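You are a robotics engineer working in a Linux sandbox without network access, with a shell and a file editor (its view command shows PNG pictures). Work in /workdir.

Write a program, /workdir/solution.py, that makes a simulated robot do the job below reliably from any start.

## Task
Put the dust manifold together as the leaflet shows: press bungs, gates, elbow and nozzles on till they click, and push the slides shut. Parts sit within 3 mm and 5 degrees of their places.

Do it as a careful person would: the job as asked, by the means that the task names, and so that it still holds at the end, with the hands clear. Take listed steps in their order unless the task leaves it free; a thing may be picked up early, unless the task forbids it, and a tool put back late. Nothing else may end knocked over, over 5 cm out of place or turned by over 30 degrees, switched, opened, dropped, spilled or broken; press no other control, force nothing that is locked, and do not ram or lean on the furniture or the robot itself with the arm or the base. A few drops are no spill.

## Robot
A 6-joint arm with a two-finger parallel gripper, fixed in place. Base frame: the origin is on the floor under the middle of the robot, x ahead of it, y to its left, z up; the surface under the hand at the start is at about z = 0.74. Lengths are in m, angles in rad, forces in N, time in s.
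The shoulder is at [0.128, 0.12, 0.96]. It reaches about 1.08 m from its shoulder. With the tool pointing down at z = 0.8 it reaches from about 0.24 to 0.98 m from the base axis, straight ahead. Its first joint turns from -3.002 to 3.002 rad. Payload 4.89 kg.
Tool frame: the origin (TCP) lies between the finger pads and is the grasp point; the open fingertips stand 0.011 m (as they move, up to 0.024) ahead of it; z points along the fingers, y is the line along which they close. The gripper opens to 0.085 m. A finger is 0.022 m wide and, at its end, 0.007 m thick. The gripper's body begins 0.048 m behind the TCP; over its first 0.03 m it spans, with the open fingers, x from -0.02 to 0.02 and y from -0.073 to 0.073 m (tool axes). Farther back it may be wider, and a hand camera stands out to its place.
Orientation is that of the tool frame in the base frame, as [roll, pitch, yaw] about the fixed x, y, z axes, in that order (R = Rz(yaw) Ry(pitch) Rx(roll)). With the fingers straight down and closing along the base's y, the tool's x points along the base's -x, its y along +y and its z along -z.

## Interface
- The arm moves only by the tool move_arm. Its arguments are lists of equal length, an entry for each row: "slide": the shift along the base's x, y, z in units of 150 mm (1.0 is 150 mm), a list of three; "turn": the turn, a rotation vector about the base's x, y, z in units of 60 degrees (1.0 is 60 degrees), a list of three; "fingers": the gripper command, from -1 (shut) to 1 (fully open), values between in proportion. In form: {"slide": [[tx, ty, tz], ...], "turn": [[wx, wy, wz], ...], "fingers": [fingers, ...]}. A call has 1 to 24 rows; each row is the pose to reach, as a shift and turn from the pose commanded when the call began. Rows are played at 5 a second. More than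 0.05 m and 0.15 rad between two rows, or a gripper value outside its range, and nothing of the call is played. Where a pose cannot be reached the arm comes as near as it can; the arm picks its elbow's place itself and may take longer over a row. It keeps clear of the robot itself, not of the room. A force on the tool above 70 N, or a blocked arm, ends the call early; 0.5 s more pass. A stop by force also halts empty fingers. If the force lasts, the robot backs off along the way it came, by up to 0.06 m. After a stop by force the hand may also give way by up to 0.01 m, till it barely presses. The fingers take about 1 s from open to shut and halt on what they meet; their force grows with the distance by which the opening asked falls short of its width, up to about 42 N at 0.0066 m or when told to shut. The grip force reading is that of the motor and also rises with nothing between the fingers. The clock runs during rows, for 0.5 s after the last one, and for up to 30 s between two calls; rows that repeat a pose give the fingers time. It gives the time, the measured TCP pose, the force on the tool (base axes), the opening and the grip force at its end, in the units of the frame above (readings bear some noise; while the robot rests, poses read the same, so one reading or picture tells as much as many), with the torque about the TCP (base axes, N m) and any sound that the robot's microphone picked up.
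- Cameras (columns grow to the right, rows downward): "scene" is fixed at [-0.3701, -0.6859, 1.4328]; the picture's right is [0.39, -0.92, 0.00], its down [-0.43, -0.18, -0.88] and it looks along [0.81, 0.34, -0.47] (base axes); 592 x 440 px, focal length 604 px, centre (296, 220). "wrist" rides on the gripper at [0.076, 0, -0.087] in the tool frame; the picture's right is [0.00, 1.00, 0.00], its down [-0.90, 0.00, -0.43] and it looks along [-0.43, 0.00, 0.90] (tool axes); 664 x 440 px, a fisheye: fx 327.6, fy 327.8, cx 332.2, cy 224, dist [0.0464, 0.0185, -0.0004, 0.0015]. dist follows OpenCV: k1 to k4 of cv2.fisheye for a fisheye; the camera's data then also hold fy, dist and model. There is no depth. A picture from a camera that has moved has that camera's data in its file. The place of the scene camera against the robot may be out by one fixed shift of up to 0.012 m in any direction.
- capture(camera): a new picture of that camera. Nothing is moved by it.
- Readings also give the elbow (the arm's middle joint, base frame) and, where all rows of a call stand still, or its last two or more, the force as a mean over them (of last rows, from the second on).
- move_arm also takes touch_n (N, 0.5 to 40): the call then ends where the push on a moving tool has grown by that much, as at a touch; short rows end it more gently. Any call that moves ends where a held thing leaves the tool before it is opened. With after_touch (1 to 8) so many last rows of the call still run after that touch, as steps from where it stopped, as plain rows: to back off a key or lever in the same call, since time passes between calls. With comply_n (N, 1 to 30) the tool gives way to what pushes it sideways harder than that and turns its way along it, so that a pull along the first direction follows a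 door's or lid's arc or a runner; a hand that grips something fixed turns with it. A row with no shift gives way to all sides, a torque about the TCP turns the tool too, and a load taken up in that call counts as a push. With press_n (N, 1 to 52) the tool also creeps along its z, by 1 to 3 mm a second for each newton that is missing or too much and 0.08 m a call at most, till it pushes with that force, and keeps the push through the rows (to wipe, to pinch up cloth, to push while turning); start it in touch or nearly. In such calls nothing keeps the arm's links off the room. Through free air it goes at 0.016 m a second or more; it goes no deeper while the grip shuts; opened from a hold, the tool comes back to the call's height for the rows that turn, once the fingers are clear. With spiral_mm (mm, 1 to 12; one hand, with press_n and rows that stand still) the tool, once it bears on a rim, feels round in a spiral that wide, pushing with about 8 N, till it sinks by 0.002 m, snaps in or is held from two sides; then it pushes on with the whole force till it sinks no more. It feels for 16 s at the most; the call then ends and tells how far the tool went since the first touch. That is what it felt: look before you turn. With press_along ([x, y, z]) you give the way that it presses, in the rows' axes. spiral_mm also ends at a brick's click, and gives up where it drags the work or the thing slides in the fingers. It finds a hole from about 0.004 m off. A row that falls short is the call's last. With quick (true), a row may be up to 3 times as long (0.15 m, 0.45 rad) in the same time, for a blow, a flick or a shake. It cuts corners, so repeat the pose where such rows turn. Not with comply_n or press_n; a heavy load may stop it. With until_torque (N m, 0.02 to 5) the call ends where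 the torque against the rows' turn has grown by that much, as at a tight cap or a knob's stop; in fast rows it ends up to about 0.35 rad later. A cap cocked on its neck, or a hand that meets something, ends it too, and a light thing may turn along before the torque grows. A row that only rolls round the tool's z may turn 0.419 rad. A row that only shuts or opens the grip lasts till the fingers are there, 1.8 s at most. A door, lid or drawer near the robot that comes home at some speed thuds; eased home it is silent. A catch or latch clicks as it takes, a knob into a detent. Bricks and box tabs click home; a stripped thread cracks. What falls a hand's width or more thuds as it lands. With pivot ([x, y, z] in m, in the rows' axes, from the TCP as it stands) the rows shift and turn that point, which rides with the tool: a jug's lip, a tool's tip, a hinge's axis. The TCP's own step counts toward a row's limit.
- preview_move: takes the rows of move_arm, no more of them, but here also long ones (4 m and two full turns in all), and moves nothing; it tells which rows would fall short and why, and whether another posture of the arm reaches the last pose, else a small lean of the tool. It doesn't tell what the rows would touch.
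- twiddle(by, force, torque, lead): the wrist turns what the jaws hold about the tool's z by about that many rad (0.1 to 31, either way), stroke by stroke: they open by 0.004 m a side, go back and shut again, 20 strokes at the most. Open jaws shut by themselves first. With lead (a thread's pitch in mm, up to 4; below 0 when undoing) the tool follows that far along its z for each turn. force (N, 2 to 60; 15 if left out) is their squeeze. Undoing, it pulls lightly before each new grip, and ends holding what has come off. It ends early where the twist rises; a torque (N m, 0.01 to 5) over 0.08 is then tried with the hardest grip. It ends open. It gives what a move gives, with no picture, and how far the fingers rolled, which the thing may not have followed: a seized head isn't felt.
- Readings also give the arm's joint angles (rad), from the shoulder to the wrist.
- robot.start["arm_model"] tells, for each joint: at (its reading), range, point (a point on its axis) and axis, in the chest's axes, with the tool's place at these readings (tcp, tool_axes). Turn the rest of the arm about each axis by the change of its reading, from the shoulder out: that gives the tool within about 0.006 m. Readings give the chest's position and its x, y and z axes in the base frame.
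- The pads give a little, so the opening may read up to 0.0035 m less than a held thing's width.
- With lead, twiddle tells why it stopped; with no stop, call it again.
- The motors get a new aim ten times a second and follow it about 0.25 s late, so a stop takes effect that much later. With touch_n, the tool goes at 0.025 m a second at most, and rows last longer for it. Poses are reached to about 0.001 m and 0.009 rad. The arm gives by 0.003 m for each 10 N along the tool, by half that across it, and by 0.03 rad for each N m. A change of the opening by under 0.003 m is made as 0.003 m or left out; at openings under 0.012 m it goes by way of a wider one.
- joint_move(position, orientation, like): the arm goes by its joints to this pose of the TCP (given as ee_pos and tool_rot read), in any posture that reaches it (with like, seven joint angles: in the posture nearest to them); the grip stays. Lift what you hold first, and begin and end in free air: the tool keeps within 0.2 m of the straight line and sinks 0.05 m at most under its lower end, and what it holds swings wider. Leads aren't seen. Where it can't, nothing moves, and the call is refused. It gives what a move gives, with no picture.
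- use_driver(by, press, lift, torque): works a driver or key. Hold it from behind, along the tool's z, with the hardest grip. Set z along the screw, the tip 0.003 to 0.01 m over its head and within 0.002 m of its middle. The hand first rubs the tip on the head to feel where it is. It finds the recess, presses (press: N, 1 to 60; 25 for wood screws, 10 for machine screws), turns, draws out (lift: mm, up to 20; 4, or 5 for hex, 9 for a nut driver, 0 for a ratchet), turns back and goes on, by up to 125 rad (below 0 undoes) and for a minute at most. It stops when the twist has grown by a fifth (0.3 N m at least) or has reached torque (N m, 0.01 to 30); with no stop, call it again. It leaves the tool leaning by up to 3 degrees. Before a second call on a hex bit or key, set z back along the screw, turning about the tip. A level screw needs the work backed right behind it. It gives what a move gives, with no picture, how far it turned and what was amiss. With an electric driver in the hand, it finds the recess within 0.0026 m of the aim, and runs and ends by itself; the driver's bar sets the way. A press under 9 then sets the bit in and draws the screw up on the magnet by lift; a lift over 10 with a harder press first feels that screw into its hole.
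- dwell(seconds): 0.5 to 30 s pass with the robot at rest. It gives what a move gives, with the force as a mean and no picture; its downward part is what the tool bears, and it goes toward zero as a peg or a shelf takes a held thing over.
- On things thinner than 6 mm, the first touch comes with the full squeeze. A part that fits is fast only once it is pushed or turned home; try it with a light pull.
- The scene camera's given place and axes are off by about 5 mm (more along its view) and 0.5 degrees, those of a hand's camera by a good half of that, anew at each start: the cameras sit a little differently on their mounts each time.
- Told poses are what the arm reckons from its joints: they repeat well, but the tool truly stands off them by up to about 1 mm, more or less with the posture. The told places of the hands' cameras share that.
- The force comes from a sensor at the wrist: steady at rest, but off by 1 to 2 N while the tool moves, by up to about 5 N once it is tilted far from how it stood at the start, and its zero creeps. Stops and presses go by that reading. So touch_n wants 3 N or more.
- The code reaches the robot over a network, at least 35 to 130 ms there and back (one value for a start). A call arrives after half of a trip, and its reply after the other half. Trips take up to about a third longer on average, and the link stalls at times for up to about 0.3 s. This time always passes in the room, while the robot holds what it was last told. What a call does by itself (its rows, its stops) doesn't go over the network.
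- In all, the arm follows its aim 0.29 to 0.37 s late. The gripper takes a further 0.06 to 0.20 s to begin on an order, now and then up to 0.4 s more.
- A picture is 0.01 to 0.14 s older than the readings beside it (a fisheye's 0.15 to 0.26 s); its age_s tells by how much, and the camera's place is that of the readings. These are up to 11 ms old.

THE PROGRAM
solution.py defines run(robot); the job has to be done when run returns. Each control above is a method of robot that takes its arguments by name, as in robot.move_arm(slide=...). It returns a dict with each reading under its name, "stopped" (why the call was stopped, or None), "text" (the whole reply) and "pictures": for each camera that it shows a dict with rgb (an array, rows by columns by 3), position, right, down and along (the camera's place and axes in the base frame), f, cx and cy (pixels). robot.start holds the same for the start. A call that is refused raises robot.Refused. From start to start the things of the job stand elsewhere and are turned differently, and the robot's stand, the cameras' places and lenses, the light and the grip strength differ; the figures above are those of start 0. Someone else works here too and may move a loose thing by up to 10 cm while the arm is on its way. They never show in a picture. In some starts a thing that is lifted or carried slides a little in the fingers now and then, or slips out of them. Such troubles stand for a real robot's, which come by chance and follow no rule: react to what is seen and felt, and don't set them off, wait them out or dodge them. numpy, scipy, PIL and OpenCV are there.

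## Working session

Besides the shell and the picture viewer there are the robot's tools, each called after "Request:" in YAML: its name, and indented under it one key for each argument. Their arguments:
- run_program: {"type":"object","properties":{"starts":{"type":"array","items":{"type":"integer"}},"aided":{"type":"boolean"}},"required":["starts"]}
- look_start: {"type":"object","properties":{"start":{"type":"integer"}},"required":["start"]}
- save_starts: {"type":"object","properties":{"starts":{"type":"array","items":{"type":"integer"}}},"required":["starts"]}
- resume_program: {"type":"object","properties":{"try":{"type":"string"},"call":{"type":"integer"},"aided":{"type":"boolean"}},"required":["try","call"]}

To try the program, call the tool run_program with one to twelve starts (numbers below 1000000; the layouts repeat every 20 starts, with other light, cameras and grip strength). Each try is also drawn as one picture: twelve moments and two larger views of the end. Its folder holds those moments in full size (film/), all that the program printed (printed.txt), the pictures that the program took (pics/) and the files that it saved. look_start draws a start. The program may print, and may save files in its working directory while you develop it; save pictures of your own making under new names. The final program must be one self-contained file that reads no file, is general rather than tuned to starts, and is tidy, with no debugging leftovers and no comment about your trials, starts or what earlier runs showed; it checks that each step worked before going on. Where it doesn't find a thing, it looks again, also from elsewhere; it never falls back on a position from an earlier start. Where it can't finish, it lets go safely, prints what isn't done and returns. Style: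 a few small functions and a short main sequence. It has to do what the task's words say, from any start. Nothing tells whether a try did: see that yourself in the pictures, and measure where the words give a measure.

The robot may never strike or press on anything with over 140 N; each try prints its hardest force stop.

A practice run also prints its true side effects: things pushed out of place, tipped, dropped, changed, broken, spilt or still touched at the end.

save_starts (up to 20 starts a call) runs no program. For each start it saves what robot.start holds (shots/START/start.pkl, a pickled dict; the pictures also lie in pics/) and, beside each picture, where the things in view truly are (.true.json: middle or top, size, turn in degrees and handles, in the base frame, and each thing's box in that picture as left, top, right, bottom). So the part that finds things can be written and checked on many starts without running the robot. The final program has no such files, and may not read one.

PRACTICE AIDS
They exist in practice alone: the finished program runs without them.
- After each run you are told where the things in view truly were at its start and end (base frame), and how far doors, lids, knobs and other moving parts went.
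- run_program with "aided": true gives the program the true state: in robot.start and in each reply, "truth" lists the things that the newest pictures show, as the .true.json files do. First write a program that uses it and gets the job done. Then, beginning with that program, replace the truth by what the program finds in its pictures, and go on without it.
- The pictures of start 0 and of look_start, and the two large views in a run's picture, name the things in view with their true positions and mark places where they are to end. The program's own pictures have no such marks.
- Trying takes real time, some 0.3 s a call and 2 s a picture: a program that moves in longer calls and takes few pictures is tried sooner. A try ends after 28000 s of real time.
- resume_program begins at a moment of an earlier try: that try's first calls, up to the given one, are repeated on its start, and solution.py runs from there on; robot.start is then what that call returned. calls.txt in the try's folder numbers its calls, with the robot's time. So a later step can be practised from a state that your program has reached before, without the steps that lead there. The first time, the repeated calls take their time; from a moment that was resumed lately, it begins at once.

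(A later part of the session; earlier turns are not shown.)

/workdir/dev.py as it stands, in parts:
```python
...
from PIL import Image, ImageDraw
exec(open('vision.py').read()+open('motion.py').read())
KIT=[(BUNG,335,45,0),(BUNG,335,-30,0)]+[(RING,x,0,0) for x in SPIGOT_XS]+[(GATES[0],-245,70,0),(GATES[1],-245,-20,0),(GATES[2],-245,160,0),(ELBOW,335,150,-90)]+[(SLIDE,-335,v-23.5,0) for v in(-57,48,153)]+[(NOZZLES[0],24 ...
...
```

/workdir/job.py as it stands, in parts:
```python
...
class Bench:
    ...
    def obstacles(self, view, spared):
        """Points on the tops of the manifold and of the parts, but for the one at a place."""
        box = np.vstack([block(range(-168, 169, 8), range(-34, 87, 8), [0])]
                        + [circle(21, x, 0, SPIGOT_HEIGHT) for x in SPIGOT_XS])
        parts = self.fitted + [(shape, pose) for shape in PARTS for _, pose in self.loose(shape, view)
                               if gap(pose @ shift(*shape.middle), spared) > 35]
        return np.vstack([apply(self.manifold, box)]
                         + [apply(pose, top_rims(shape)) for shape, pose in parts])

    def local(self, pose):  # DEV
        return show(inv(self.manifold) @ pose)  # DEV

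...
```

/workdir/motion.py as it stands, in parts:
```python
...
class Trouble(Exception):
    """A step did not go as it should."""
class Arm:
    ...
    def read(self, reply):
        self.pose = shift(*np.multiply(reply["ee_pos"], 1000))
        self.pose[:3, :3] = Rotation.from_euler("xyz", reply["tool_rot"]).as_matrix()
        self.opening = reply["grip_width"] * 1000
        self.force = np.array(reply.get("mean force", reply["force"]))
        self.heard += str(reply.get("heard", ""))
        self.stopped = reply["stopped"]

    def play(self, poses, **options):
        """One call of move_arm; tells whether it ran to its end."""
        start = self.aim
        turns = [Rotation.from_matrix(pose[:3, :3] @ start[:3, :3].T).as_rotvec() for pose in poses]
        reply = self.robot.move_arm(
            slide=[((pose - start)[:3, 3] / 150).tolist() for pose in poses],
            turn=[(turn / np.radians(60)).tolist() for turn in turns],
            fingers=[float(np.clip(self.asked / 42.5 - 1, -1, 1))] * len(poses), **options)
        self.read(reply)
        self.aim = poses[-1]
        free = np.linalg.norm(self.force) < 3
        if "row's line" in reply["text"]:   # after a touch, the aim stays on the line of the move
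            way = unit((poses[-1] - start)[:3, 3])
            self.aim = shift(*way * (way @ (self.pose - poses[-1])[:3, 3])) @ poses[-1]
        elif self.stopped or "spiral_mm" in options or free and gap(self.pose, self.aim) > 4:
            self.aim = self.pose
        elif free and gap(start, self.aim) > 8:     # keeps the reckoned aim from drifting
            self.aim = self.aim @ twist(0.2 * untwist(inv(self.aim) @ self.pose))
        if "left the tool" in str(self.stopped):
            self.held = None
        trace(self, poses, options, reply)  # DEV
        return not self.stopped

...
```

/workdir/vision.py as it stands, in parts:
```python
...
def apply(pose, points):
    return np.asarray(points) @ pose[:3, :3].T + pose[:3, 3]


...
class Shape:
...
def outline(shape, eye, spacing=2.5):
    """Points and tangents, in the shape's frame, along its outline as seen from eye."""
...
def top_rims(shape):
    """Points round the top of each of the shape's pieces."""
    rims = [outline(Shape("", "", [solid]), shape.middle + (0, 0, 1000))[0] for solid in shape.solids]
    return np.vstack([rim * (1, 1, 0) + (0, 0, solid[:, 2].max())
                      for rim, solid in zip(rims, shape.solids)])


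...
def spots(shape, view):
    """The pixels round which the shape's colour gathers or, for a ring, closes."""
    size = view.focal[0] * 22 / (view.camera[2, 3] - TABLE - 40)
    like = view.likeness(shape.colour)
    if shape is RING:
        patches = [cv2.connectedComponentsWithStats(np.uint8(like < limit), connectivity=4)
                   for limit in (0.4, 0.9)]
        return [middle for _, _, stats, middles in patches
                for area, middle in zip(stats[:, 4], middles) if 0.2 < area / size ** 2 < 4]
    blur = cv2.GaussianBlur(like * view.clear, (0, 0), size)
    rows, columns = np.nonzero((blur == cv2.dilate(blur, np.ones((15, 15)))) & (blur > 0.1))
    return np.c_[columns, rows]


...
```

```bash
cd /workdir && python - <<'E'
def sub(f,a,b):
    s=open(f).read(); assert s.count(a)==1,(f,a,s.count(a)); open(f,'w').write(s.replace(a,b))
sub('motion.py','''        reply = self.robot.move_arm(
            slide=[((pose - start)[:3, 3] / 150).tolist() for pose in poses],
            turn=[(turn / np.radians(60)).tolist() for turn in turns],
            fingers=[float(np.clip(self.asked / 42.5 - 1, -1, 1))] * len(poses), **options)
''','''        try:
            reply = self.robot.move_arm(
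                slide=[((pose - start)[:3, 3] / 150).tolist() for pose in poses],
                turn=[(turn / np.radians(60)).tolist() for turn in turns],
                fingers=[float(np.clip(self.asked / 42.5 - 1, -1, 1))] * len(poses), **options)
        except self.robot.Refused as refusal:
            raise Trouble(f"a move was refused: {refusal}") from None
''')
sub('job.py','''                         + [apply(pose, top_rims(shape)) for shape, pose in parts])

    def local(self, pose):  # DEV
''','''                         + [apply(pose, top_rims(shape)) for shape, pose in parts])
  # DEV
    def local(self, pose):  # DEV
''')
sub('vision.py','''    rims = [outline(Shape("", "", [solid]), shape.middle + (0, 0, 1000))[0] for solid in shape.solids]
    return np.vstack([rim * (1, 1, 0) + (0, 0, solid[:, 2].max())
                      for rim, solid in zip(rims, shape.solids)])
''','''    above = shape.middle + (0, 0, 1000)
    return np.vstack([outline(replace(shape, solids=[solid]), above)[0] * (1, 1, 0)
                      + (0, 0, solid[:, 2].max()) for solid in shape.solids])
''')
sub('vision.py','''"""The pixels round which the shape's colour gathers or, for a ring, closes."""''',
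 '''"""The pixels round which the shape's colour gathers; for a ring, those that it encloses."""''')
E
cat > fin.sh <<'E'
cd /workdir; cat vision.py motion.py job.py | grep -v '# DEV' > solution.py
E
sh fin.sh; python -c "import solution"; python -m pyflakes solution.py 2>&1 | head; awk 'length>101{print FILENAME": "FNR": "length}' solution.py; grep -nE 'open\(|pickle|log\(|show\(|trace\(self,|DEV|start[0-9]|run [0-9]' solution.py; python - <<'E'
import ast,collections,re
src=open('/workdir/solution.py').read(); t=ast.parse(src)
names=[n.name for n in ast.walk(t) if isinstance(n,(ast.FunctionDef,ast.ClassDef))]+[x.id for n in t.body if isinstance(n,ast.Assign) for tg in n.targets for x in ast.walk(tg) if isinstance(x,ast.Name)]
print([n for n in names if len(re.findall(r'\b'+n+r'\b',src))<2])
print(sorted(((n.end_lineno-n.lineno+1,n.name) for n in ast.walk(t) if isinstance(n,ast.FunctionDef)),reverse=True)[:8], len(src.split('\n')))
E
grep -n '#' solution.py | grep -v -- '-----' | sed 's/.*# /# /' ; cp solution.py final_a.py
```

```text
python3.13: No module named pyflakes
solution.py: 138: 102
solution.py: 717: 102
197:# Each colour's log(red / green) and log(blue / green), less those of the kit's wood.
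207:        self.brightness = np.log(self.rgb.mean(2) + 8)
208:        smooth = np.log(cv2.GaussianBlur(self.rgb, (0, 0), 0.7) + 6)
257:    def trace(self, pose, points, tangents):
['run']
[(29, 'outline'), (24, 'press_on'), (24, 'play'), (23, 'calibrate'), (18, 'push_in'), (18, 'pick_up'), (18, 'measure_manifold'), (18, 'match')] 1083
# convex pieces that make up its outline
# rims that are darker inside than outside
# degrees after which it repeats; 0 if round
# the fingertips' place; they close along its x
# the opening at which they hold it
# what shows of it once fitted, if not all
# Each colour's log(red / green) and log(blue / green), less those of the kit's wood.
# the spreads for a thing on a known level
# the reaches for one whose place is less sure
# by how much the fingers open wider than a part
# the pose, in the tool's frame, of what the fingers hold
# after a touch, the aim stays on the line of the move
# keeps the reckoned aim from drifting
# the score from which a part counts as seen
# how often the fingers could not come down round the part now sought
# the part's pose; a round one counts as turned with the hand
# in the part's frame
# whether the part can be fitted in it
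# By a shape's period: the turns of the hand, and its shifts along the part's sides.
# across the handle's diagonal, which gains reach
# the fingers centre what they close on
# about the line between the pads
# offsets at which a seat is felt for
# what it goes on or into
# in the manifold's frame
# in the seat's frame
# a spiral would lever a gate off
# the fingers may have slid along its sides
# strips it off, should it cling to the inner finger
```

Request:
run_program:
  starts: [101,102,103,104,106,107,109,111,114,115,117,118]

```text
start 101: the program ran to its end; ended at 734 s after 463 calls; force stops 0; side effects: none; picture: runs/029_start101/film.png
truly, at the start (base frame, m): sealing ring middle [0.683, -0.123, 0.763], turned -135.0 degrees; sealing ring middle [0.624, -0.182, 0.763], turned -135.0 degrees; sealing ring middle [0.564, -0.242, 0.763], turned -135.0 degrees; sealing ring middle [0.505, -0.301, 0.763], turned -135.0 degrees; gate slide middle [0.939, -0.084, 0.768], turned -135.0 degrees; gate slide middle [0.865, -0.01, 0.768], turned -135.0 degrees; gate slide middle [0.791, 0.065, 0.768], turned -135.0 degrees; red gate middle [0.817, -0.088, 0.779], turned -135.0 degrees; red hose nozzle middle [0.534, -0.499, 0.789], turned -135.0 degrees; blue gate middle [0.753, -0.025, 0.779], turned -135.0 degrees; blue hose nozzle middle [0.477, -0.442, 0.789], turned -135.0 degrees; yellow gate middle [0.88, -0.152, 0.779], turned -135.0 degrees; yellow hose nozzle middle [0.421, -0.385, 0.789], turned -135.0 degrees; pipe elbow middle [0.458, -0.55, 0.797], turned 135.0 degrees; bung middle [0.389, -0.481, 0.772], turned -135.0 degrees; bung middle [0.336, -0.428, 0.772], turned -135.0 degrees
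truly, at the end (base frame, m): sealing ring middle [0.573, -0.37, 0.813], turned -140.0 degrees; sealing ring middle [0.632, -0.311, 0.813], turned -134.0 degrees; sealing ring middle [0.751, -0.192, 0.813], turned -134.0 degrees; gate slide middle [0.628, -0.306, 0.844], turned -135.0 degrees; gate slide middle [0.688, -0.246, 0.844], turned -135.0 degrees; gate slide middle [0.747, -0.187, 0.844], turned -135.0 degrees; red gate middle [0.751, -0.192, 0.838], turned -135.0 degrees; red hose nozzle middle [0.751, -0.192, 0.874], turned -135.0 degrees; blue gate middle [0.692, -0.251, 0.838], turned -135.0 degrees; blue hose nozzle middle [0.692, -0.251, 0.874], turned -135.0 degrees; yellow gate middle [0.633, -0.31, 0.838], turned -135.0 degrees; yellow hose nozzle middle [0.633, -0.31, 0.874], turned -136.0 degrees; pipe elbow middle [0.568, -0.375, 0.855], turned -135.0 degrees; bung middle [0.703, -0.321, 0.811], turned -135.0 degrees; bung middle [0.762, -0.262, 0.811], turned -135.0 degrees; manifold box middle [0.679, -0.298, 0.795], turned -135.0 degrees
blue gate: it has moved
The manifold is put together.

start 102: the program ran to its end; ended at 759 s after 476 calls; force stops 0; side effects: none; picture: runs/029_start102/film.png
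truly, at the start (base frame, m): sealing ring middle [0.824, -0.123, 0.763], turned -135.0 degrees; sealing ring middle [0.765, -0.183, 0.763], turned -135.0 degrees; sealing ring middle [0.706, -0.242, 0.763], turned -135.0 degrees; sealing ring middle [0.646, -0.301, 0.763], turned -135.0 degrees; gate slide middle [1.081, -0.084, 0.768], turned -135.0 degrees; gate slide middle [1.007, -0.01, 0.768], turned -135.0 degrees; gate slide middle [0.932, 0.065, 0.768], turned -135.0 degrees; red gate middle [0.958, -0.089, 0.779], turned -135.0 degrees; red hose nozzle middle [0.675, -0.499, 0.789], turned -135.0 degrees; blue gate middle [0.894, -0.025, 0.779], turned -135.0 degrees; blue hose nozzle middle [0.619, -0.442, 0.789], turned -135.0 degrees; yellow gate middle [1.022, -0.152, 0.779], turned -135.0 degrees; yellow hose nozzle middle [0.562, -0.385, 0.789], turned -135.0 degrees; pipe elbow middle [0.599, -0.55, 0.797], turned 135.0 degrees; bung middle [0.53, -0.481, 0.772], turned -135.0 degrees; bung middle [0.477, -0.428, 0.772], turned -135.0 degrees
truly, at the end (base frame, m): sealing ring middle [0.895, -0.191, 0.837], turned -144.0 degrees; sealing ring middle [0.894, -0.191, 0.829], turned -133.0 degrees; sealing ring middle [0.894, -0.191, 0.821], turned -128.0 degrees; sealing ring middle [0.894, -0.19, 0.813], turned -140.0 degrees; gate slide middle [1.081, -0.084, 0.768], turned -135.0 degrees; gate slide middle [1.007, -0.01, 0.768], turned -135.0 degrees; gate slide middle [0.932, 0.064, 0.768], turned -135.0 degrees; red gate middle [0.958, -0.089, 0.779], turned -135.0 degrees; red hose nozzle middle [0.675, -0.499, 0.789], turned -135.0 degrees; blue gate middle [0.895, -0.025, 0.779], turned -135.0 degrees; blue hose nozzle middle [0.619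, -0.442, 0.789], turned -135.0 degrees; yellow gate middle [1.022, -0.152, 0.779], turned -135.0 degrees; yellow hose nozzle middle [0.562, -0.386, 0.789], turned -135.0 degrees; pipe elbow middle [0.599, -0.55, 0.797], turned 135.0 degrees; bung middle [0.844, -0.32, 0.811], turned -135.0 degrees; bung middle [0.904, -0.261, 0.811], turned -135.0 degrees
ring: the arm stopped in row 3: the held thing left the tool; the commanded pose is now the measured one
ring: it does not sit as it should
ring: it does not sit as it should
ring: the arm stopped in row 5: the held thing left the tool; the commanded pose is now the measured one
ring: it does not sit as it should
ring: it is nowhere to be seen
ring: it is nowhere to be seen
ring: it is nowhere to be seen
ring: it is nowhere to be seen
ring: it is nowhere to be seen
Not fitted: ring, ring, ring, ring, red gate, blue gate, yellow gate, elbow, slide, slide, slide, red nozzle, blue nozzle, yellow nozzle

start 103: the program ran to its end; ended at 728 s after 425 calls; force stops 0; side effects: none; picture: runs/029_start103/film.png
truly, at the start (base frame, m): sealing ring middle [0.683, -0.194, 0.763], turned -135.0 degrees; sealing ring middle [0.624, -0.253, 0.763], turned -135.0 degrees; sealing ring middle [0.564, -0.313, 0.763], turned -135.0 degrees; sealing ring middle [0.505, -0.372, 0.763], turned -135.0 degrees; gate slide middle [0.939, -0.155, 0.768], turned -135.0 degrees; gate slide middle [0.865, -0.08, 0.768], turned -135.0 degrees; gate slide middle [0.791, -0.006, 0.768], turned -135.0 degrees; red gate middle [0.817, -0.159, 0.779], turned -135.0 degrees; red hose nozzle middle [0.534, -0.569, 0.789], turned -135.0 degrees; blue gate middle [0.753, -0.095, 0.779], turned -135.0 degrees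; blue hose nozzle middle [0.477, -0.513, 0.789], turned -135.0 degrees; yellow gate middle [0.88, -0.223, 0.779], turned -135.0 degrees; yellow hose nozzle middle [0.421, -0.456, 0.789], turned -135.0 degrees; pipe elbow middle [0.458, -0.62, 0.797], turned 135.0 degrees; bung middle [0.389, -0.552, 0.772], turned -135.0 degrees; bung middle [0.336, -0.499, 0.772], turned -135.0 degrees
truly, at the end (base frame, m): sealing ring middle [0.572, -0.441, 0.813], turned -134.0 degrees; sealing ring middle [0.632, -0.381, 0.813], turned -135.0 degrees; sealing ring middle [0.751, -0.263, 0.813], turned -133.0 degrees; gate slide middle [0.628, -0.377, 0.844], turned -135.0 degrees; gate slide middle [0.687, -0.318, 0.844], turned -135.0 degrees; gate slide middle [0.747, -0.258, 0.844], turned -135.0 degrees; red gate middle [0.751, -0.263, 0.838], turned -135.0 degrees; red hose nozzle middle [0.751, -0.263, 0.874], turned -135.0 degrees; blue gate middle [0.692, -0.322, 0.838], turned -135.0 degrees; blue hose nozzle middle [0.692, -0.322, 0.874], turned -135.0 degrees; yellow gate middle [0.632, -0.382, 0.838], turned -135.0 degrees; yellow hose nozzle middle [0.632, -0.382, 0.874], turned -135.0 degrees; pipe elbow middle [0.567, -0.446, 0.855], turned -135.0 degrees; bung middle [0.702, -0.392, 0.811], turned -135.0 degrees; bung middle [0.762, -0.333, 0.811], turned -135.0 degrees; manifold box middle [0.679, -0.369, 0.795], turned -135.0 degrees
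The manifold is put together.

start 104: the program ran to its end; ended at 1126 s after 647 calls; force stops 0; side effects: none; picture: runs/029_start104/film.png
truly, at the start (base frame, m): sealing ring middle [0.86, -0.159, 0.763], turned -135.0 degrees; sealing ring middle [0.8, -0.218, 0.763], turned -135.0 degrees; sealing ring middle [0.741, -0.277, 0.763], turned -135.0 degrees; sealing ring middle [0.682, -0.337, 0.763], turned -135.0 degrees; gate slide middle [1.116, -0.119, 0.768], turned -135.0 degrees; gate slide middle [1.042, -0.045, 0.768], turned -135.0 degrees; gate slide middle [0.968, 0.029, 0.768], turned -135.0 degrees; red gate middle [0.993, -0.124, 0.779], turned -135.0 degrees; red hose nozzle middle [0.711, -0.534, 0.789], turned -135.0 degrees; blue gate middle [0.93, -0.06, 0.779], turned -135.0 degrees; blue hose nozzle middle [0.654, -0.477, 0.789], turned -135.0 degrees; yellow gate middle [1.057, -0.188, 0.779], turned -135.0 degrees; yellow hose nozzle middle [0.597, -0.421, 0.789], turned -135.0 degrees; pipe elbow middle [0.634, -0.585, 0.797], turned 135.0 degrees; bung middle [0.566, -0.516, 0.772], turned -135.0 degrees; bung middle [0.513, -0.463, 0.772], turned -135.0 degrees
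truly, at the end (base frame, m): sealing ring middle [0.749, -0.405, 0.813], turned -135.0 degrees; sealing ring middle [0.809, -0.346, 0.813], turned -136.0 degrees; sealing ring middle [0.868, -0.286, 0.813], turned -137.0 degrees; sealing ring middle [0.927, -0.226, 0.813], turned -138.0 degrees; gate slide middle [0.804, -0.341, 0.844], turned -135.0 degrees; gate slide middle [0.864, -0.281, 0.844], turned -135.0 degrees; gate slide middle [0.923, -0.222, 0.844], turned -135.0 degrees; red gate middle [0.927, -0.227, 0.838], turned -135.0 degrees; red hose nozzle middle [0.927, -0.227, 0.874], turned -135.0 degrees; blue gate middle [0.868, -0.286, 0.838], turned -135.0 degrees; blue hose nozzle middle [0.875, -0.293, 0.878], turned -134.0 degrees; yellow gate middle [0.809, -0.346, 0.838], turned -135.0 degrees; yellow hose nozzle middle [0.597, -0.421, 0.789], turned -135.0 degrees; pipe elbow middle [0.744, -0.411, 0.855], turned -135.0 degrees; bung middle [0.879, -0.356, 0.811], turned -135.0 degrees; bung middle [0.938, -0.296, 0.811], turned -135.0 degrees
slide: the arm stopped in row 7: the held thing left the tool; the commanded pose is now the measured one
blue nozzle: the arm stopped in row 2: the held thing left the tool; the commanded pose is now the measured one
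blue nozzle: it is nowhere to be seen
blue nozzle: it is nowhere to be seen
blue nozzle: it is nowhere to be seen
blue nozzle: it is nowhere to be seen
blue nozzle: it is nowhere to be seen
blue nozzle: it is nowhere to be seen
blue nozzle: it is nowhere to be seen
blue nozzle: it is nowhere to be seen
blue nozzle: it is nowhere to be seen
Not fitted: blue nozzle, yellow nozzle

start 106: the program ran to its end; ended at 760 s after 456 calls; force stops 0; side effects: none; picture: runs/029_start106/film.png
truly, at the start (base frame, m): sealing ring middle [0.86, -0.159, 0.763], turned -135.0 degrees; sealing ring middle [0.8, -0.218, 0.763], turned -135.0 degrees; sealing ring middle [0.741, -0.277, 0.763], turned -135.0 degrees; sealing ring middle [0.682, -0.337, 0.763], turned -135.0 degrees; gate slide middle [1.116, -0.119, 0.768], turned -135.0 degrees; gate slide middle [1.042, -0.045, 0.768], turned -135.0 degrees; gate slide middle [0.968, 0.029, 0.768], turned -135.0 degrees; red gate middle [0.993, -0.124, 0.779], turned -135.0 degrees; red hose nozzle middle [0.711, -0.534, 0.789], turned -135.0 degrees; blue gate middle [0.93, -0.06, 0.779], turned -135.0 degrees; blue hose nozzle middle [0.654, -0.477, 0.789], turned -135.0 degrees; yellow gate middle [1.057, -0.188, 0.779], turned -135.0 degrees; yellow hose nozzle middle [0.597, -0.421, 0.789], turned -135.0 degrees; pipe elbow middle [0.634, -0.585, 0.797], turned 135.0 degrees; bung middle [0.566, -0.516, 0.772], turned -135.0 degrees; bung middle [0.513, -0.463, 0.772], turned -135.0 degrees
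truly, at the end (base frame, m): sealing ring middle [0.75, -0.405, 0.813], turned -140.0 degrees; sealing ring middle [0.809, -0.346, 0.813], turned -138.0 degrees; sealing ring middle [0.927, -0.226, 0.813], turned -137.0 degrees; gate slide middle [0.804, -0.341, 0.844], turned -135.0 degrees; gate slide middle [0.864, -0.282, 0.844], turned -135.0 degrees; gate slide middle [0.923, -0.222, 0.844], turned -135.0 degrees; red gate middle [0.928, -0.227, 0.838], turned -135.0 degrees; red hose nozzle middle [0.928, -0.227, 0.874], turned -135.0 degrees; blue gate middle [0.869, -0.286, 0.838], turned -135.0 degrees; blue hose nozzle middle [0.869, -0.286, 0.874], turned -135.0 degrees; yellow gate middle [0.809, -0.346, 0.838], turned -135.0 degrees; yellow hose nozzle middle [0.809, -0.346, 0.874], turned -135.0 degrees; pipe elbow middle [0.745, -0.411, 0.855], turned -135.0 degrees; bung middle [0.879, -0.356, 0.811], turned -135.0 degrees; bung middle [0.939, -0.297, 0.811], turned -133.0 degrees; manifold box middle [0.856, -0.333, 0.795], turned -135.0 degrees
The manifold is put together.

start 107: the program ran to its end; ended at 731 s after 440 calls; force stops 0; side effects: none; picture: runs/029_start107/film.png
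truly, at the start (base frame, m): sealing ring middle [0.754, -0.194, 0.763], turned -135.0 degrees; sealing ring middle [0.694, -0.253, 0.763], turned -135.0 degrees; sealing ring middle [0.635, -0.313, 0.763], turned -135.0 degrees; sealing ring middle [0.576, -0.372, 0.763], turned -135.0 degrees; gate slide middle [1.01, -0.155, 0.768], turned -135.0 degrees; gate slide middle [0.936, -0.08, 0.768], turned -135.0 degrees; gate slide middle [0.862, -0.006, 0.768], turned -135.0 degrees; red gate middle [0.887, -0.159, 0.779], turned -135.0 degrees; red hose nozzle middle [0.605, -0.569, 0.789], turned -135.0 degrees; blue gate middle [0.824, -0.095, 0.779], turned -135.0 degrees; blue hose nozzle middle [0.548, -0.513, 0.789], turned -135.0 degrees; yellow gate middle [0.951, -0.223, 0.779], turned -135.0 degrees; yellow hose nozzle middle [0.491, -0.456, 0.789], turned -135.0 degrees; pipe elbow middle [0.528, -0.62, 0.797], turned 135.0 degrees; bung middle [0.46, -0.552, 0.772], turned -135.0 degrees; bung middle [0.407, -0.499, 0.772], turned -135.0 degrees
truly, at the end (base frame, m): sealing ring middle [0.644, -0.44, 0.813], turned -133.0 degrees; sealing ring middle [0.704, -0.381, 0.813], turned -133.0 degrees; sealing ring middle [0.823, -0.261, 0.813], turned -136.0 degrees; gate slide middle [0.7, -0.375, 0.844], turned -135.0 degrees; gate slide middle [0.759, -0.316, 0.844], turned -135.0 degrees; gate slide middle [0.818, -0.257, 0.844], turned -135.0 degrees; red gate middle [0.823, -0.262, 0.838], turned -135.0 degrees; red hose nozzle middle [0.823, -0.262, 0.874], turned -135.0 degrees; blue gate middle [0.764, -0.321, 0.838], turned -135.0 degrees; blue hose nozzle middle [0.764, -0.321, 0.874], turned -135.0 degrees; yellow gate middle [0.704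, -0.38, 0.838], turned -135.0 degrees; yellow hose nozzle middle [0.704, -0.38, 0.874], turned -135.0 degrees; pipe elbow middle [0.639, -0.445, 0.855], turned -135.0 degrees; bung middle [0.774, -0.391, 0.811], turned -134.0 degrees; bung middle [0.834, -0.332, 0.811], turned -135.0 degrees; manifold box middle [0.751, -0.368, 0.795], turned -135.0 degrees
yellow nozzle: it has moved
The manifold is put together.

start 109: the program ran to its end; ended at 883 s after 509 calls; force stops 0; side effects: none; picture: runs/029_start109/film.png
truly, at the start (base frame, m): sealing ring middle [0.824, -0.052, 0.763], turned -135.0 degrees; sealing ring middle [0.765, -0.112, 0.763], turned -135.0 degrees; sealing ring middle [0.706, -0.171, 0.763], turned -135.0 degrees; sealing ring middle [0.646, -0.231, 0.763], turned -135.0 degrees; gate slide middle [1.081, -0.013, 0.768], turned -135.0 degrees; gate slide middle [1.007, 0.061, 0.768], turned -135.0 degrees; gate slide middle [0.932, 0.135, 0.768], turned -135.0 degrees; red gate middle [0.958, -0.018, 0.779], turned -135.0 degrees; red hose nozzle middle [0.675, -0.428, 0.789], turned -135.0 degrees; blue gate middle [0.894, 0.046, 0.779], turned -135.0 degrees; blue hose nozzle middle [0.619, -0.371, 0.789], turned -135.0 degrees; yellow gate middle [1.022, -0.081, 0.779], turned -135.0 degrees; yellow hose nozzle middle [0.562, -0.315, 0.789], turned -135.0 degrees; pipe elbow middle [0.599, -0.479, 0.797], turned 135.0 degrees; bung middle [0.53, -0.41, 0.772], turned -135.0 degrees; bung middle [0.477, -0.357, 0.772], turned -135.0 degrees
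truly, at the end (base frame, m): sealing ring middle [0.715, -0.299, 0.813], turned -136.0 degrees; sealing ring middle [0.775, -0.239, 0.813], turned -126.0 degrees; sealing ring middle [0.894, -0.12, 0.813], turned -134.0 degrees; gate slide middle [0.771, -0.234, 0.844], turned -135.0 degrees; gate slide middle [0.83, -0.175, 0.844], turned -135.0 degrees; gate slide middle [0.889, -0.116, 0.844], turned -135.0 degrees; red gate middle [0.894, -0.12, 0.838], turned -135.0 degrees; red hose nozzle middle [0.894, -0.12, 0.874], turned -134.0 degrees; blue gate middle [0.834, -0.18, 0.838], turned -135.0 degrees; blue hose nozzle middle [0.834, -0.18, 0.874], turned -133.0 degrees; yellow gate middle [0.775, -0.239, 0.838], turned -135.0 degrees; yellow hose nozzle middle [0.775, -0.239, 0.874], turned -135.0 degrees; pipe elbow middle [0.71, -0.304, 0.855], turned -135.0 degrees; bung middle [0.845, -0.25, 0.811], turned -165.0 degrees; bung middle [0.904, -0.19, 0.811], turned -135.0 degrees; manifold box middle [0.822, -0.226, 0.795], turned -135.0 degrees
The manifold is put together.

start 111: the program ran to its end; ended at 822 s after 506 calls; force stops 0; side effects: none; picture: runs/029_start111/film.png
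truly, at the start (base frame, m): sealing ring middle [0.789, -0.158, 0.763], turned -135.0 degrees; sealing ring middle [0.73, -0.218, 0.763], turned -135.0 degrees; sealing ring middle [0.67, -0.277, 0.763], turned -135.0 degrees; sealing ring middle [0.611, -0.337, 0.763], turned -135.0 degrees; gate slide middle [1.045, -0.119, 0.768], turned -135.0 degrees; gate slide middle [0.971, -0.045, 0.768], turned -135.0 degrees; gate slide middle [0.897, 0.029, 0.768], turned -135.0 degrees; red gate middle [0.923, -0.124, 0.779], turned -135.0 degrees; red hose nozzle middle [0.64, -0.534, 0.789], turned -135.0 degrees; blue gate middle [0.859, -0.06, 0.779], turned -135.0 degrees; blue hose nozzle middle [0.583, -0.477, 0.789], turned -135.0 degrees; yellow gate middle [0.986, -0.187, 0.779], turned -135.0 degrees; yellow hose nozzle middle [0.527, -0.421, 0.789], turned -135.0 degrees; pipe elbow middle [0.564, -0.585, 0.797], turned 135.0 degrees; bung middle [0.495, -0.516, 0.772], turned -135.0 degrees; bung middle [0.442, -0.463, 0.772], turned -135.0 degrees
truly, at the end (base frame, m): sealing ring middle [0.679, -0.404, 0.813], turned -136.0 degrees; sealing ring middle [0.739, -0.345, 0.813], turned -136.0 degrees; sealing ring middle [0.858, -0.226, 0.813], turned -134.0 degrees; gate slide middle [0.735, -0.34, 0.844], turned -135.0 degrees; gate slide middle [0.794, -0.281, 0.844], turned -135.0 degrees; gate slide middle [0.854, -0.221, 0.844], turned -135.0 degrees; red gate middle [0.858, -0.226, 0.838], turned -135.0 degrees; red hose nozzle middle [0.858, -0.226, 0.874], turned -135.0 degrees; blue gate middle [0.799, -0.285, 0.838], turned -135.0 degrees; blue hose nozzle middle [0.799, -0.285, 0.874], turned -135.0 degrees; yellow gate middle [0.739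, -0.345, 0.838], turned -135.0 degrees; yellow hose nozzle middle [0.739, -0.345, 0.874], turned -135.0 degrees; pipe elbow middle [0.674, -0.41, 0.855], turned -135.0 degrees; bung middle [0.809, -0.355, 0.811], turned -135.0 degrees; bung middle [0.869, -0.296, 0.811], turned -134.0 degrees; manifold box middle [0.786, -0.332, 0.795], turned -135.0 degrees
yellow nozzle: it does not enter its seat
The manifold is put together.

start 114: the program ran to its end; ended at 882 s after 536 calls; force stops 0; side effects: none; picture: runs/029_start114/film.png
truly, at the start (base frame, m): sealing ring middle [0.824, -0.052, 0.763], turned -135.0 degrees; sealing ring middle [0.765, -0.112, 0.763], turned -135.0 degrees; sealing ring middle [0.706, -0.171, 0.763], turned -135.0 degrees; sealing ring middle [0.646, -0.231, 0.763], turned -135.0 degrees; gate slide middle [1.081, -0.013, 0.768], turned -135.0 degrees; gate slide middle [1.007, 0.061, 0.768], turned -135.0 degrees; gate slide middle [0.932, 0.135, 0.768], turned -135.0 degrees; red gate middle [0.958, -0.018, 0.779], turned -135.0 degrees; red hose nozzle middle [0.675, -0.428, 0.789], turned -135.0 degrees; blue gate middle [0.894, 0.046, 0.779], turned -135.0 degrees; blue hose nozzle middle [0.619, -0.371, 0.789], turned -135.0 degrees; yellow gate middle [1.022, -0.081, 0.779], turned -135.0 degrees; yellow hose nozzle middle [0.562, -0.315, 0.789], turned -135.0 degrees; pipe elbow middle [0.599, -0.479, 0.797], turned 135.0 degrees; bung middle [0.53, -0.41, 0.772], turned -135.0 degrees; bung middle [0.477, -0.357, 0.772], turned -135.0 degrees
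truly, at the end (base frame, m): sealing ring middle [0.714, -0.298, 0.813], turned -134.0 degrees; sealing ring middle [0.775, -0.239, 0.813], turned -129.0 degrees; sealing ring middle [0.834, -0.18, 0.813], turned -132.0 degrees; sealing ring middle [0.894, -0.121, 0.813], turned -131.0 degrees; gate slide middle [0.77, -0.234, 0.844], turned -135.0 degrees; gate slide middle [0.83, -0.175, 0.844], turned -135.0 degrees; gate slide middle [0.889, -0.116, 0.843], turned -134.0 degrees; red gate middle [0.894, -0.121, 0.837], turned -134.0 degrees; red hose nozzle middle [0.894, -0.121, 0.874], turned -134.0 degrees; blue gate middle [0.834, -0.18, 0.838], turned -135.0 degrees; blue hose nozzle middle [0.834, -0.18, 0.874], turned -141.0 degrees; yellow gate middle [0.775, -0.239, 0.838], turned -135.0 degrees; yellow hose nozzle middle [0.775, -0.239, 0.874], turned -138.0 degrees; pipe elbow middle [0.709, -0.303, 0.855], turned -135.0 degrees; bung middle [0.844, -0.25, 0.811], turned -135.0 degrees; bung middle [0.904, -0.19, 0.811], turned -135.0 degrees
slide: it has moved
slide: it does not enter its slot
The manifold is put together.

start 115: the program ran to its end; ended at 795 s after 462 calls; force stops 0; side effects: none; picture: runs/029_start115/film.png
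truly, at the start (base frame, m): sealing ring middle [0.86, -0.088, 0.763], turned -135.0 degrees; sealing ring middle [0.8, -0.147, 0.763], turned -135.0 degrees; sealing ring middle [0.741, -0.206, 0.763], turned -135.0 degrees; sealing ring middle [0.682, -0.266, 0.763], turned -135.0 degrees; gate slide middle [1.116, -0.048, 0.768], turned -135.0 degrees; gate slide middle [1.042, 0.026, 0.768], turned -135.0 degrees; gate slide middle [0.968, 0.1, 0.768], turned -135.0 degrees; red gate middle [0.993, -0.053, 0.779], turned -135.0 degrees; red hose nozzle middle [0.711, -0.463, 0.789], turned -135.0 degrees; blue gate middle [0.93, 0.011, 0.779], turned -135.0 degrees; blue hose nozzle middle [0.654, -0.407, 0.789], turned -135.0 degrees; yellow gate middle [1.057, -0.117, 0.779], turned -135.0 degrees; yellow hose nozzle middle [0.598, -0.35, 0.789], turned -135.0 degrees; pipe elbow middle [0.634, -0.514, 0.797], turned 135.0 degrees; bung middle [0.566, -0.445, 0.772], turned -135.0 degrees; bung middle [0.513, -0.392, 0.772], turned -135.0 degrees
truly, at the end (base frame, m): sealing ring middle [0.751, -0.334, 0.813], turned -129.0 degrees; sealing ring middle [0.81, -0.274, 0.813], turned -135.0 degrees; sealing ring middle [0.928, -0.155, 0.813], turned -139.0 degrees; gate slide middle [0.806, -0.27, 0.844], turned -135.0 degrees; gate slide middle [0.865, -0.21, 0.844], turned -135.0 degrees; gate slide middle [0.924, -0.151, 0.844], turned -135.0 degrees; red gate middle [0.929, -0.155, 0.838], turned -135.0 degrees; red hose nozzle middle [0.929, -0.155, 0.874], turned -135.0 degrees; blue gate middle [0.869, -0.215, 0.838], turned -135.0 degrees; blue hose nozzle middle [0.869, -0.215, 0.874], turned -135.0 degrees; yellow gate middle [0.81, -0.274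, 0.838], turned -135.0 degrees; yellow hose nozzle middle [0.81, -0.274, 0.874], turned -135.0 degrees; pipe elbow middle [0.745, -0.339, 0.855], turned -135.0 degrees; bung middle [0.88, -0.285, 0.811], turned -135.0 degrees; bung middle [0.939, -0.225, 0.811], turned -135.0 degrees; manifold box middle [0.857, -0.262, 0.795], turned -135.0 degrees
The manifold is put together.

start 117: the program ran to its end; ended at 672 s after 422 calls; force stops 0; side effects: none; picture: runs/029_start117/film.png
truly, at the start (base frame, m): sealing ring middle [0.648, -0.088, 0.763], turned -135.0 degrees; sealing ring middle [0.588, -0.147, 0.763], turned -135.0 degrees; sealing ring middle [0.529, -0.206, 0.763], turned -135.0 degrees; sealing ring middle [0.47, -0.266, 0.763], turned -135.0 degrees; gate slide middle [0.904, -0.048, 0.768], turned -135.0 degrees; gate slide middle [0.83, 0.026, 0.768], turned -135.0 degrees; gate slide middle [0.756, 0.1, 0.768], turned -135.0 degrees; red gate middle [0.781, -0.053, 0.779], turned -135.0 degrees; red hose nozzle middle [0.499, -0.463, 0.789], turned -135.0 degrees; blue gate middle [0.718, 0.011, 0.779], turned -135.0 degrees; blue hose nozzle middle [0.442, -0.407, 0.789], turned -135.0 degrees; yellow gate middle [0.845, -0.117, 0.779], turned -135.0 degrees; yellow hose nozzle middle [0.385, -0.35, 0.789], turned -135.0 degrees; pipe elbow middle [0.422, -0.514, 0.797], turned 135.0 degrees; bung middle [0.354, -0.445, 0.772], turned -135.0 degrees; bung middle [0.301, -0.392, 0.772], turned -135.0 degrees
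truly, at the end (base frame, m): sealing ring middle [0.537, -0.334, 0.813], turned -132.0 degrees; sealing ring middle [0.598, -0.275, 0.813], turned -134.0 degrees; sealing ring middle [0.656, -0.215, 0.813], turned -134.0 degrees; sealing ring middle [0.716, -0.157, 0.813], turned -134.0 degrees; gate slide middle [0.593, -0.27, 0.844], turned -135.0 degrees; gate slide middle [0.652, -0.211, 0.844], turned -135.0 degrees; gate slide middle [0.712, -0.151, 0.844], turned -135.0 degrees; red gate middle [0.716, -0.156, 0.838], turned -135.0 degrees; red hose nozzle middle [0.716, -0.156, 0.874], turned -135.0 degrees; blue gate middle [0.657, -0.216, 0.838], turned -135.0 degrees; blue hose nozzle middle [0.657, -0.216, 0.874], turned -135.0 degrees; yellow gate middle [0.597, -0.275, 0.838], turned -135.0 degrees; yellow hose nozzle middle [0.597, -0.275, 0.874], turned -135.0 degrees; pipe elbow middle [0.532, -0.34, 0.855], turned -135.0 degrees; bung middle [0.667, -0.286, 0.811], turned -135.0 degrees; bung middle [0.727, -0.226, 0.811], turned -135.0 degrees
The manifold is put together.

start 118: the program ran to its end; ended at 805 s after 447 calls; force stops 0; side effects: none; picture: runs/029_start118/film.png
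truly, at the start (base frame, m): sealing ring middle [0.789, -0.229, 0.763], turned -135.0 degrees; sealing ring middle [0.73, -0.289, 0.763], turned -135.0 degrees; sealing ring middle [0.67, -0.348, 0.763], turned -135.0 degrees; sealing ring middle [0.611, -0.407, 0.763], turned -135.0 degrees; gate slide middle [1.045, -0.19, 0.768], turned -135.0 degrees; gate slide middle [0.971, -0.116, 0.768], turned -135.0 degrees; gate slide middle [0.897, -0.042, 0.768], turned -135.0 degrees; red gate middle [0.923, -0.195, 0.779], turned -135.0 degrees; red hose nozzle middle [0.64, -0.605, 0.789], turned -135.0 degrees; blue gate middle [0.859, -0.131, 0.779], turned -135.0 degrees; blue hose nozzle middle [0.583, -0.548, 0.789], turned -135.0 degrees; yellow gate middle [0.986, -0.258, 0.779], turned -135.0 degrees; yellow hose nozzle middle [0.527, -0.492, 0.789], turned -135.0 degrees; pipe elbow middle [0.564, -0.656, 0.797], turned 135.0 degrees; bung middle [0.495, -0.587, 0.772], turned -135.0 degrees; bung middle [0.442, -0.534, 0.772], turned -135.0 degrees
truly, at the end (base frame, m): sealing ring middle [0.679, -0.475, 0.813], turned -140.0 degrees; sealing ring middle [0.739, -0.415, 0.813], turned -138.0 degrees; sealing ring middle [0.798, -0.357, 0.813], turned -135.0 degrees; sealing ring middle [0.858, -0.298, 0.813], turned -137.0 degrees; gate slide middle [0.734, -0.411, 0.844], turned -135.0 degrees; gate slide middle [0.794, -0.352, 0.844], turned -135.0 degrees; gate slide middle [0.854, -0.293, 0.844], turned -135.0 degrees; red gate middle [0.858, -0.298, 0.838], turned -135.0 degrees; red hose nozzle middle [0.858, -0.298, 0.874], turned -136.0 degrees; blue gate middle [0.798, -0.357, 0.838], turned -135.0 degrees; blue hose nozzle middle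 [0.798, -0.357, 0.874], turned -131.0 degrees; yellow gate middle [0.739, -0.416, 0.838], turned -135.0 degrees; yellow hose nozzle middle [0.739, -0.416, 0.874], turned -135.0 degrees; pipe elbow middle [0.673, -0.48, 0.855], turned -135.0 degrees; bung middle [0.809, -0.427, 0.811], turned -135.0 degrees; bung middle [0.868, -0.368, 0.811], turned -135.0 degrees
The manifold is put together.
```

View /workdir/runs/029_start104/film.png

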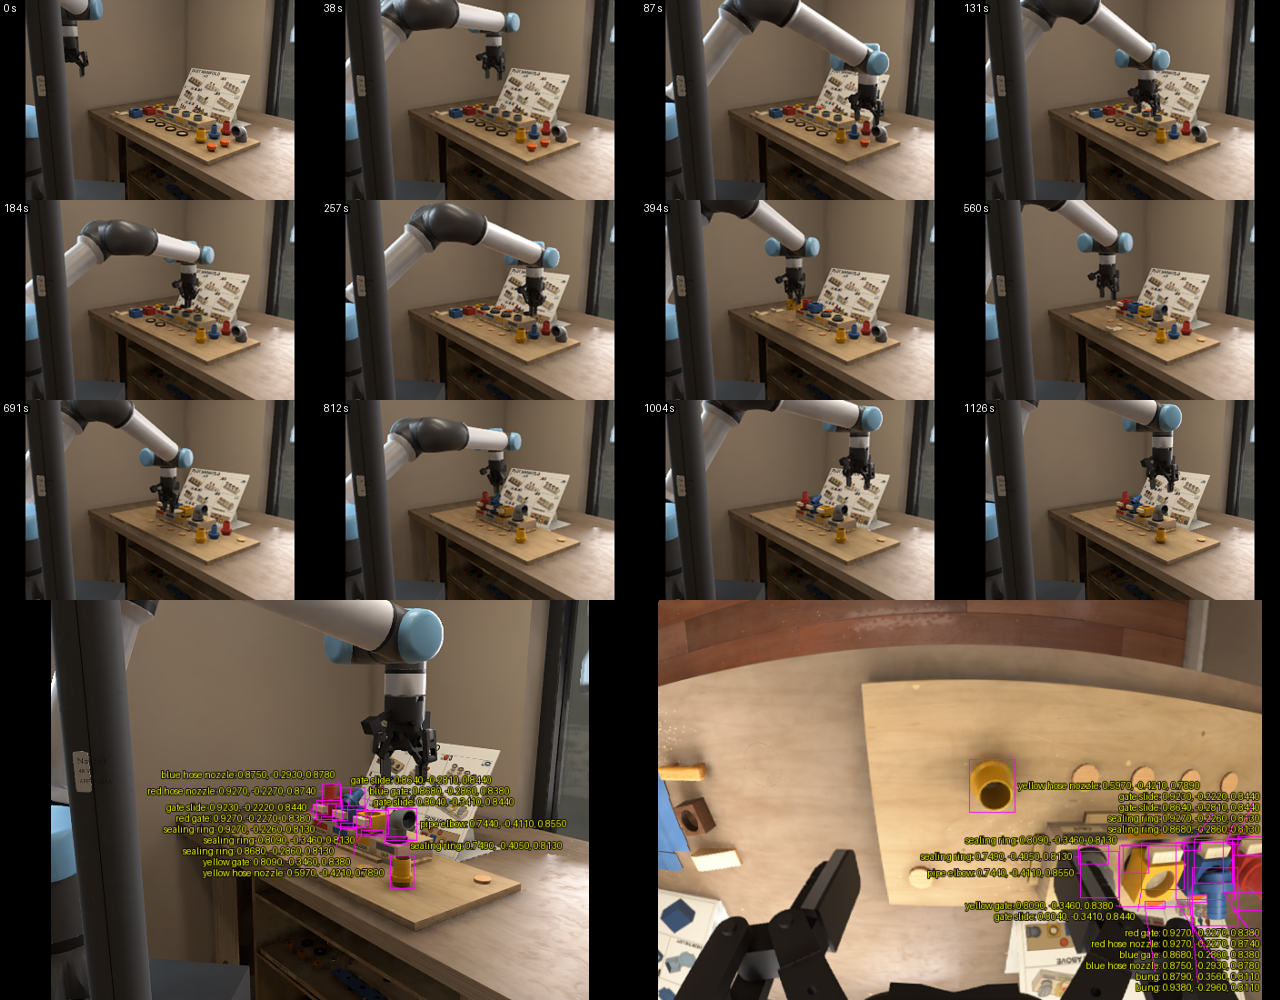

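```bash
cd /workdir; ls runs/029_start104 | head; grep -n -B14 -A6 'left the tool' runs/029_start104/calls.txt | cut -c1-200 | tail -24; echo; grep -n -B10 -A5 'left the tool' runs/029_start102/calls.txt | cut -c1-200 | head -18
```

```text
calls.txt
film
film.png
pics
printed.txt
solution.py
```

```bash
cd /workdir && sed -n 462,484p runs/029_start104/calls.txt | cut -c1-210; echo; sed -n 66,100p runs/029_start102/calls.txt | cut -c1-160; ls runs/029_start104/pics | tail -100 | head -24 | tr '\n' ' '
```

```text
462 822.9 s move_arm
463 825.4 s move_arm
464 826.6 s move_arm
465 828.2 s move_arm
466 829.2 s move_arm
467 830.2 s move_arm
468 832.6 s move_arm
469 832.7 s capture
470 835.3 s move_arm
471 835.4 s capture
472 838.1 s move_arm
473 838.2 s capture
474 842.7 s move_arm
475 842.8 s capture
476 845.2 s move_arm
477 845.3 s capture
478 848.1 s move_arm
479 848.2 s capture
480 853.1 s move_arm
481 853.2 s capture
482 855.9 s move_arm
483 856.0 s capture
484 858.8 s move_arm

66 119.0 s move_arm
67 119.1 s capture
68 123.5 s move_arm
69 125.0 s move_arm
70 125.2 s capture
71 126.8 s move_arm
72 128.5 s move_arm
73 130.5 s move_arm
74 131.9 s move_arm
75 133.4 s move_arm
76 135.1 s move_arm
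77 137.4 s move_arm
78 137.6 s capture
79 139.2 s move_arm
80 140.9 s move_arm
81 141.9 s move_arm
82 142.8 s move_arm
83 145.2 s move_arm
84 145.3 s capture
85 147.9 s move_arm
86 148.0 s capture
87 150.6 s move_arm
88 150.7 s capture
89 154.0 s move_arm
90 154.1 s capture
91 157.9 s move_arm
92 159.5 s move_arm
93 159.6 s capture
94 161.2 s move_arm
95 162.9 s move_arm
96 165.0 s move_arm
97 166.4 s move_arm
98 167.9 s move_arm
99 169.6 s move_arm
100 171.5 s move_arm
592_wrist.json 592_wrist.png 594_wrist.json 594_wrist.png 597_wrist.json 597_wrist.png 599_wrist.json 599_wrist.png 601_wrist.json 601_wrist.png 605_wrist.json 605_wrist.png 607_wrist.json 607_wrist.png 609_wrist.json 609_wrist.png 611_wrist.json 611_wrist.png 613_wrist.json 613_wrist.png 615_wrist.json 615_wrist.png 617_wrist.json 617_wrist.png 
```

```bash
cd /workdir && sed -n 446,462p runs/029_start104/calls.txt | tr '\n' ';'; ls runs/029_start104/pics/4[3-7]*_wrist.png | tr '\n' ' '; python - <<'E'
from PIL import Image
import glob
def pick(run,ns):
    return [Image.open(f'/workdir/runs/{run}/pics/{n:03d}_wrist.png').convert('RGB').rotate(180) for n in ns]
fs=sorted(int(f.split('/')[-1][:3]) for f in glob.glob('/workdir/runs/029_start104/pics/*_wrist.png'))
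k=[n for n in fs if n<469][-3:]
ims=pick('029_start104',k)+pick('029_start102',[70,78,86])
W=Image.new('RGB',(3*440,2*330))
for i,im in enumerate(ims): W.paste(im.crop((112,0,552,330)),((i%3)*440,(i//3)*330))
W.save('/workdir/v/a.png'); print(k)
E
```

```text
446 787.9 s move_arm;447 789.2 s move_arm;448 791.8 s move_arm;449 793.8 s move_arm;450 796.1 s move_arm;451 799.3 s move_arm;452 801.1 s move_arm;453 802.3 s move_arm;454 803.5 s move_arm;455 805.4 s move_arm;456 806.6 s move_arm;457 812.0 s move_arm;458 813.6 s move_arm;459 814.8 s move_arm;460 816.1 s move_arm;461 817.3 s move_arm;462 822.9 s move_arm;runs/029_start104/pics/432_wrist.png runs/029_start104/pics/438_wrist.png runs/029_start104/pics/442_wrist.png runs/029_start104/pics/456_wrist.png runs/029_start104/pics/458_wrist.png runs/029_start104/pics/461_wrist.png runs/029_start104/pics/468_wrist.png runs/029_start104/pics/471_wrist.png Traceback (most recent call last):
  File "<stdin>", line 7, in <module>
  File "<stdin>", line 4, in pick
    fp = builtins.open(filename, "rb")
FileNotFoundError: [Errno 2] No such file or directory: '/workdir/runs/029_start102/pics/070_wrist.png'
```

View /workdir/v/a.png

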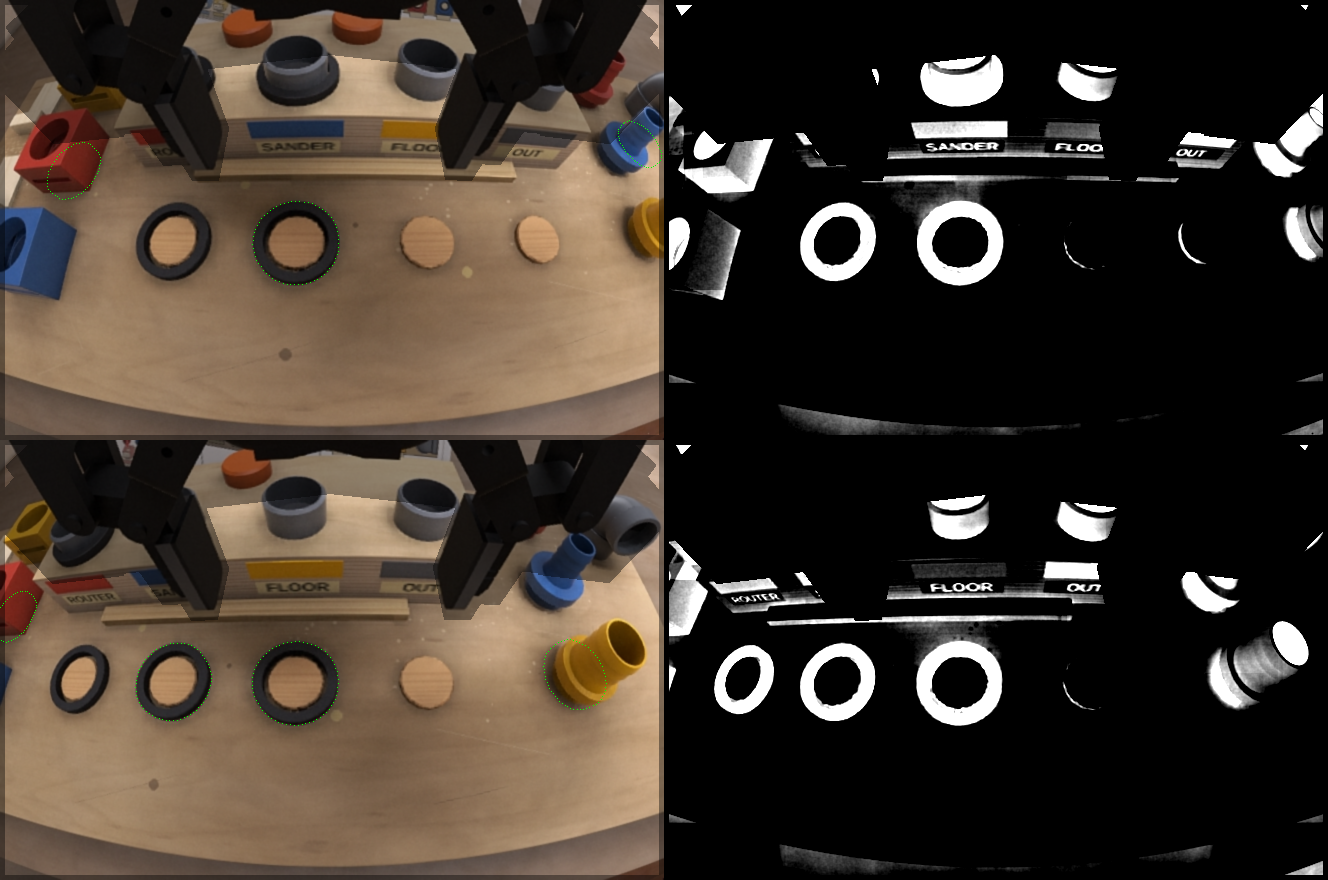

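```bash
cd /workdir && cat > pk.py <<'E'
from PIL import Image
import glob
def bycall(run):
    caps=[int(l.split()[0]) for l in open(f'/workdir/runs/{run}/calls.txt') if 'capture' in l]
    fs=sorted(glob.glob(f'/workdir/runs/{run}/pics/*_wrist.png'),key=lambda f:int(f.split('/')[-1].split('_')[0]))[1:]
    return dict(zip(caps,fs))
def mont(files,box=(132,0,532,300),cols=3):
    w,h=box[2]-box[0],box[3]-box[1]; W=Image.new('RGB',(cols*w,h*((len(files)+cols-1)//cols)))
    for i,f in enumerate(files): W.paste(Image.open(f).convert('RGB').rotate(180).crop(box),((i%cols)*w,(i//cols)*h))
    W.save('/workdir/v/a.png')
E
python - <<'E'
exec(open('/workdir/pk.py').read())
a=bycall('029_start104'); b=bycall('029_start102'); k=[c for c in a if c<469][-2:]; print(k)
mont([a[c] for c in k]+[a[471]]+[b[c] for c in (70,78,86)])
E
sed -n 428,446p runs/029_start104/calls.txt | tr '\n' ';'
```

```text
[440, 443]
428 755.0 s move_arm;429 755.1 s capture;430 758.8 s move_arm;431 758.9 s capture;432 763.4 s move_arm;433 765.4 s move_arm;434 765.5 s capture;435 767.8 s move_arm;436 771.0 s move_arm;437 772.8 s move_arm;438 775.1 s move_arm;439 777.5 s move_arm;440 777.6 s capture;441 779.5 s move_arm;442 781.1 s move_arm;443 781.2 s capture;444 784.2 s move_arm;445 785.4 s move_arm;446 787.9 s move_arm;
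```

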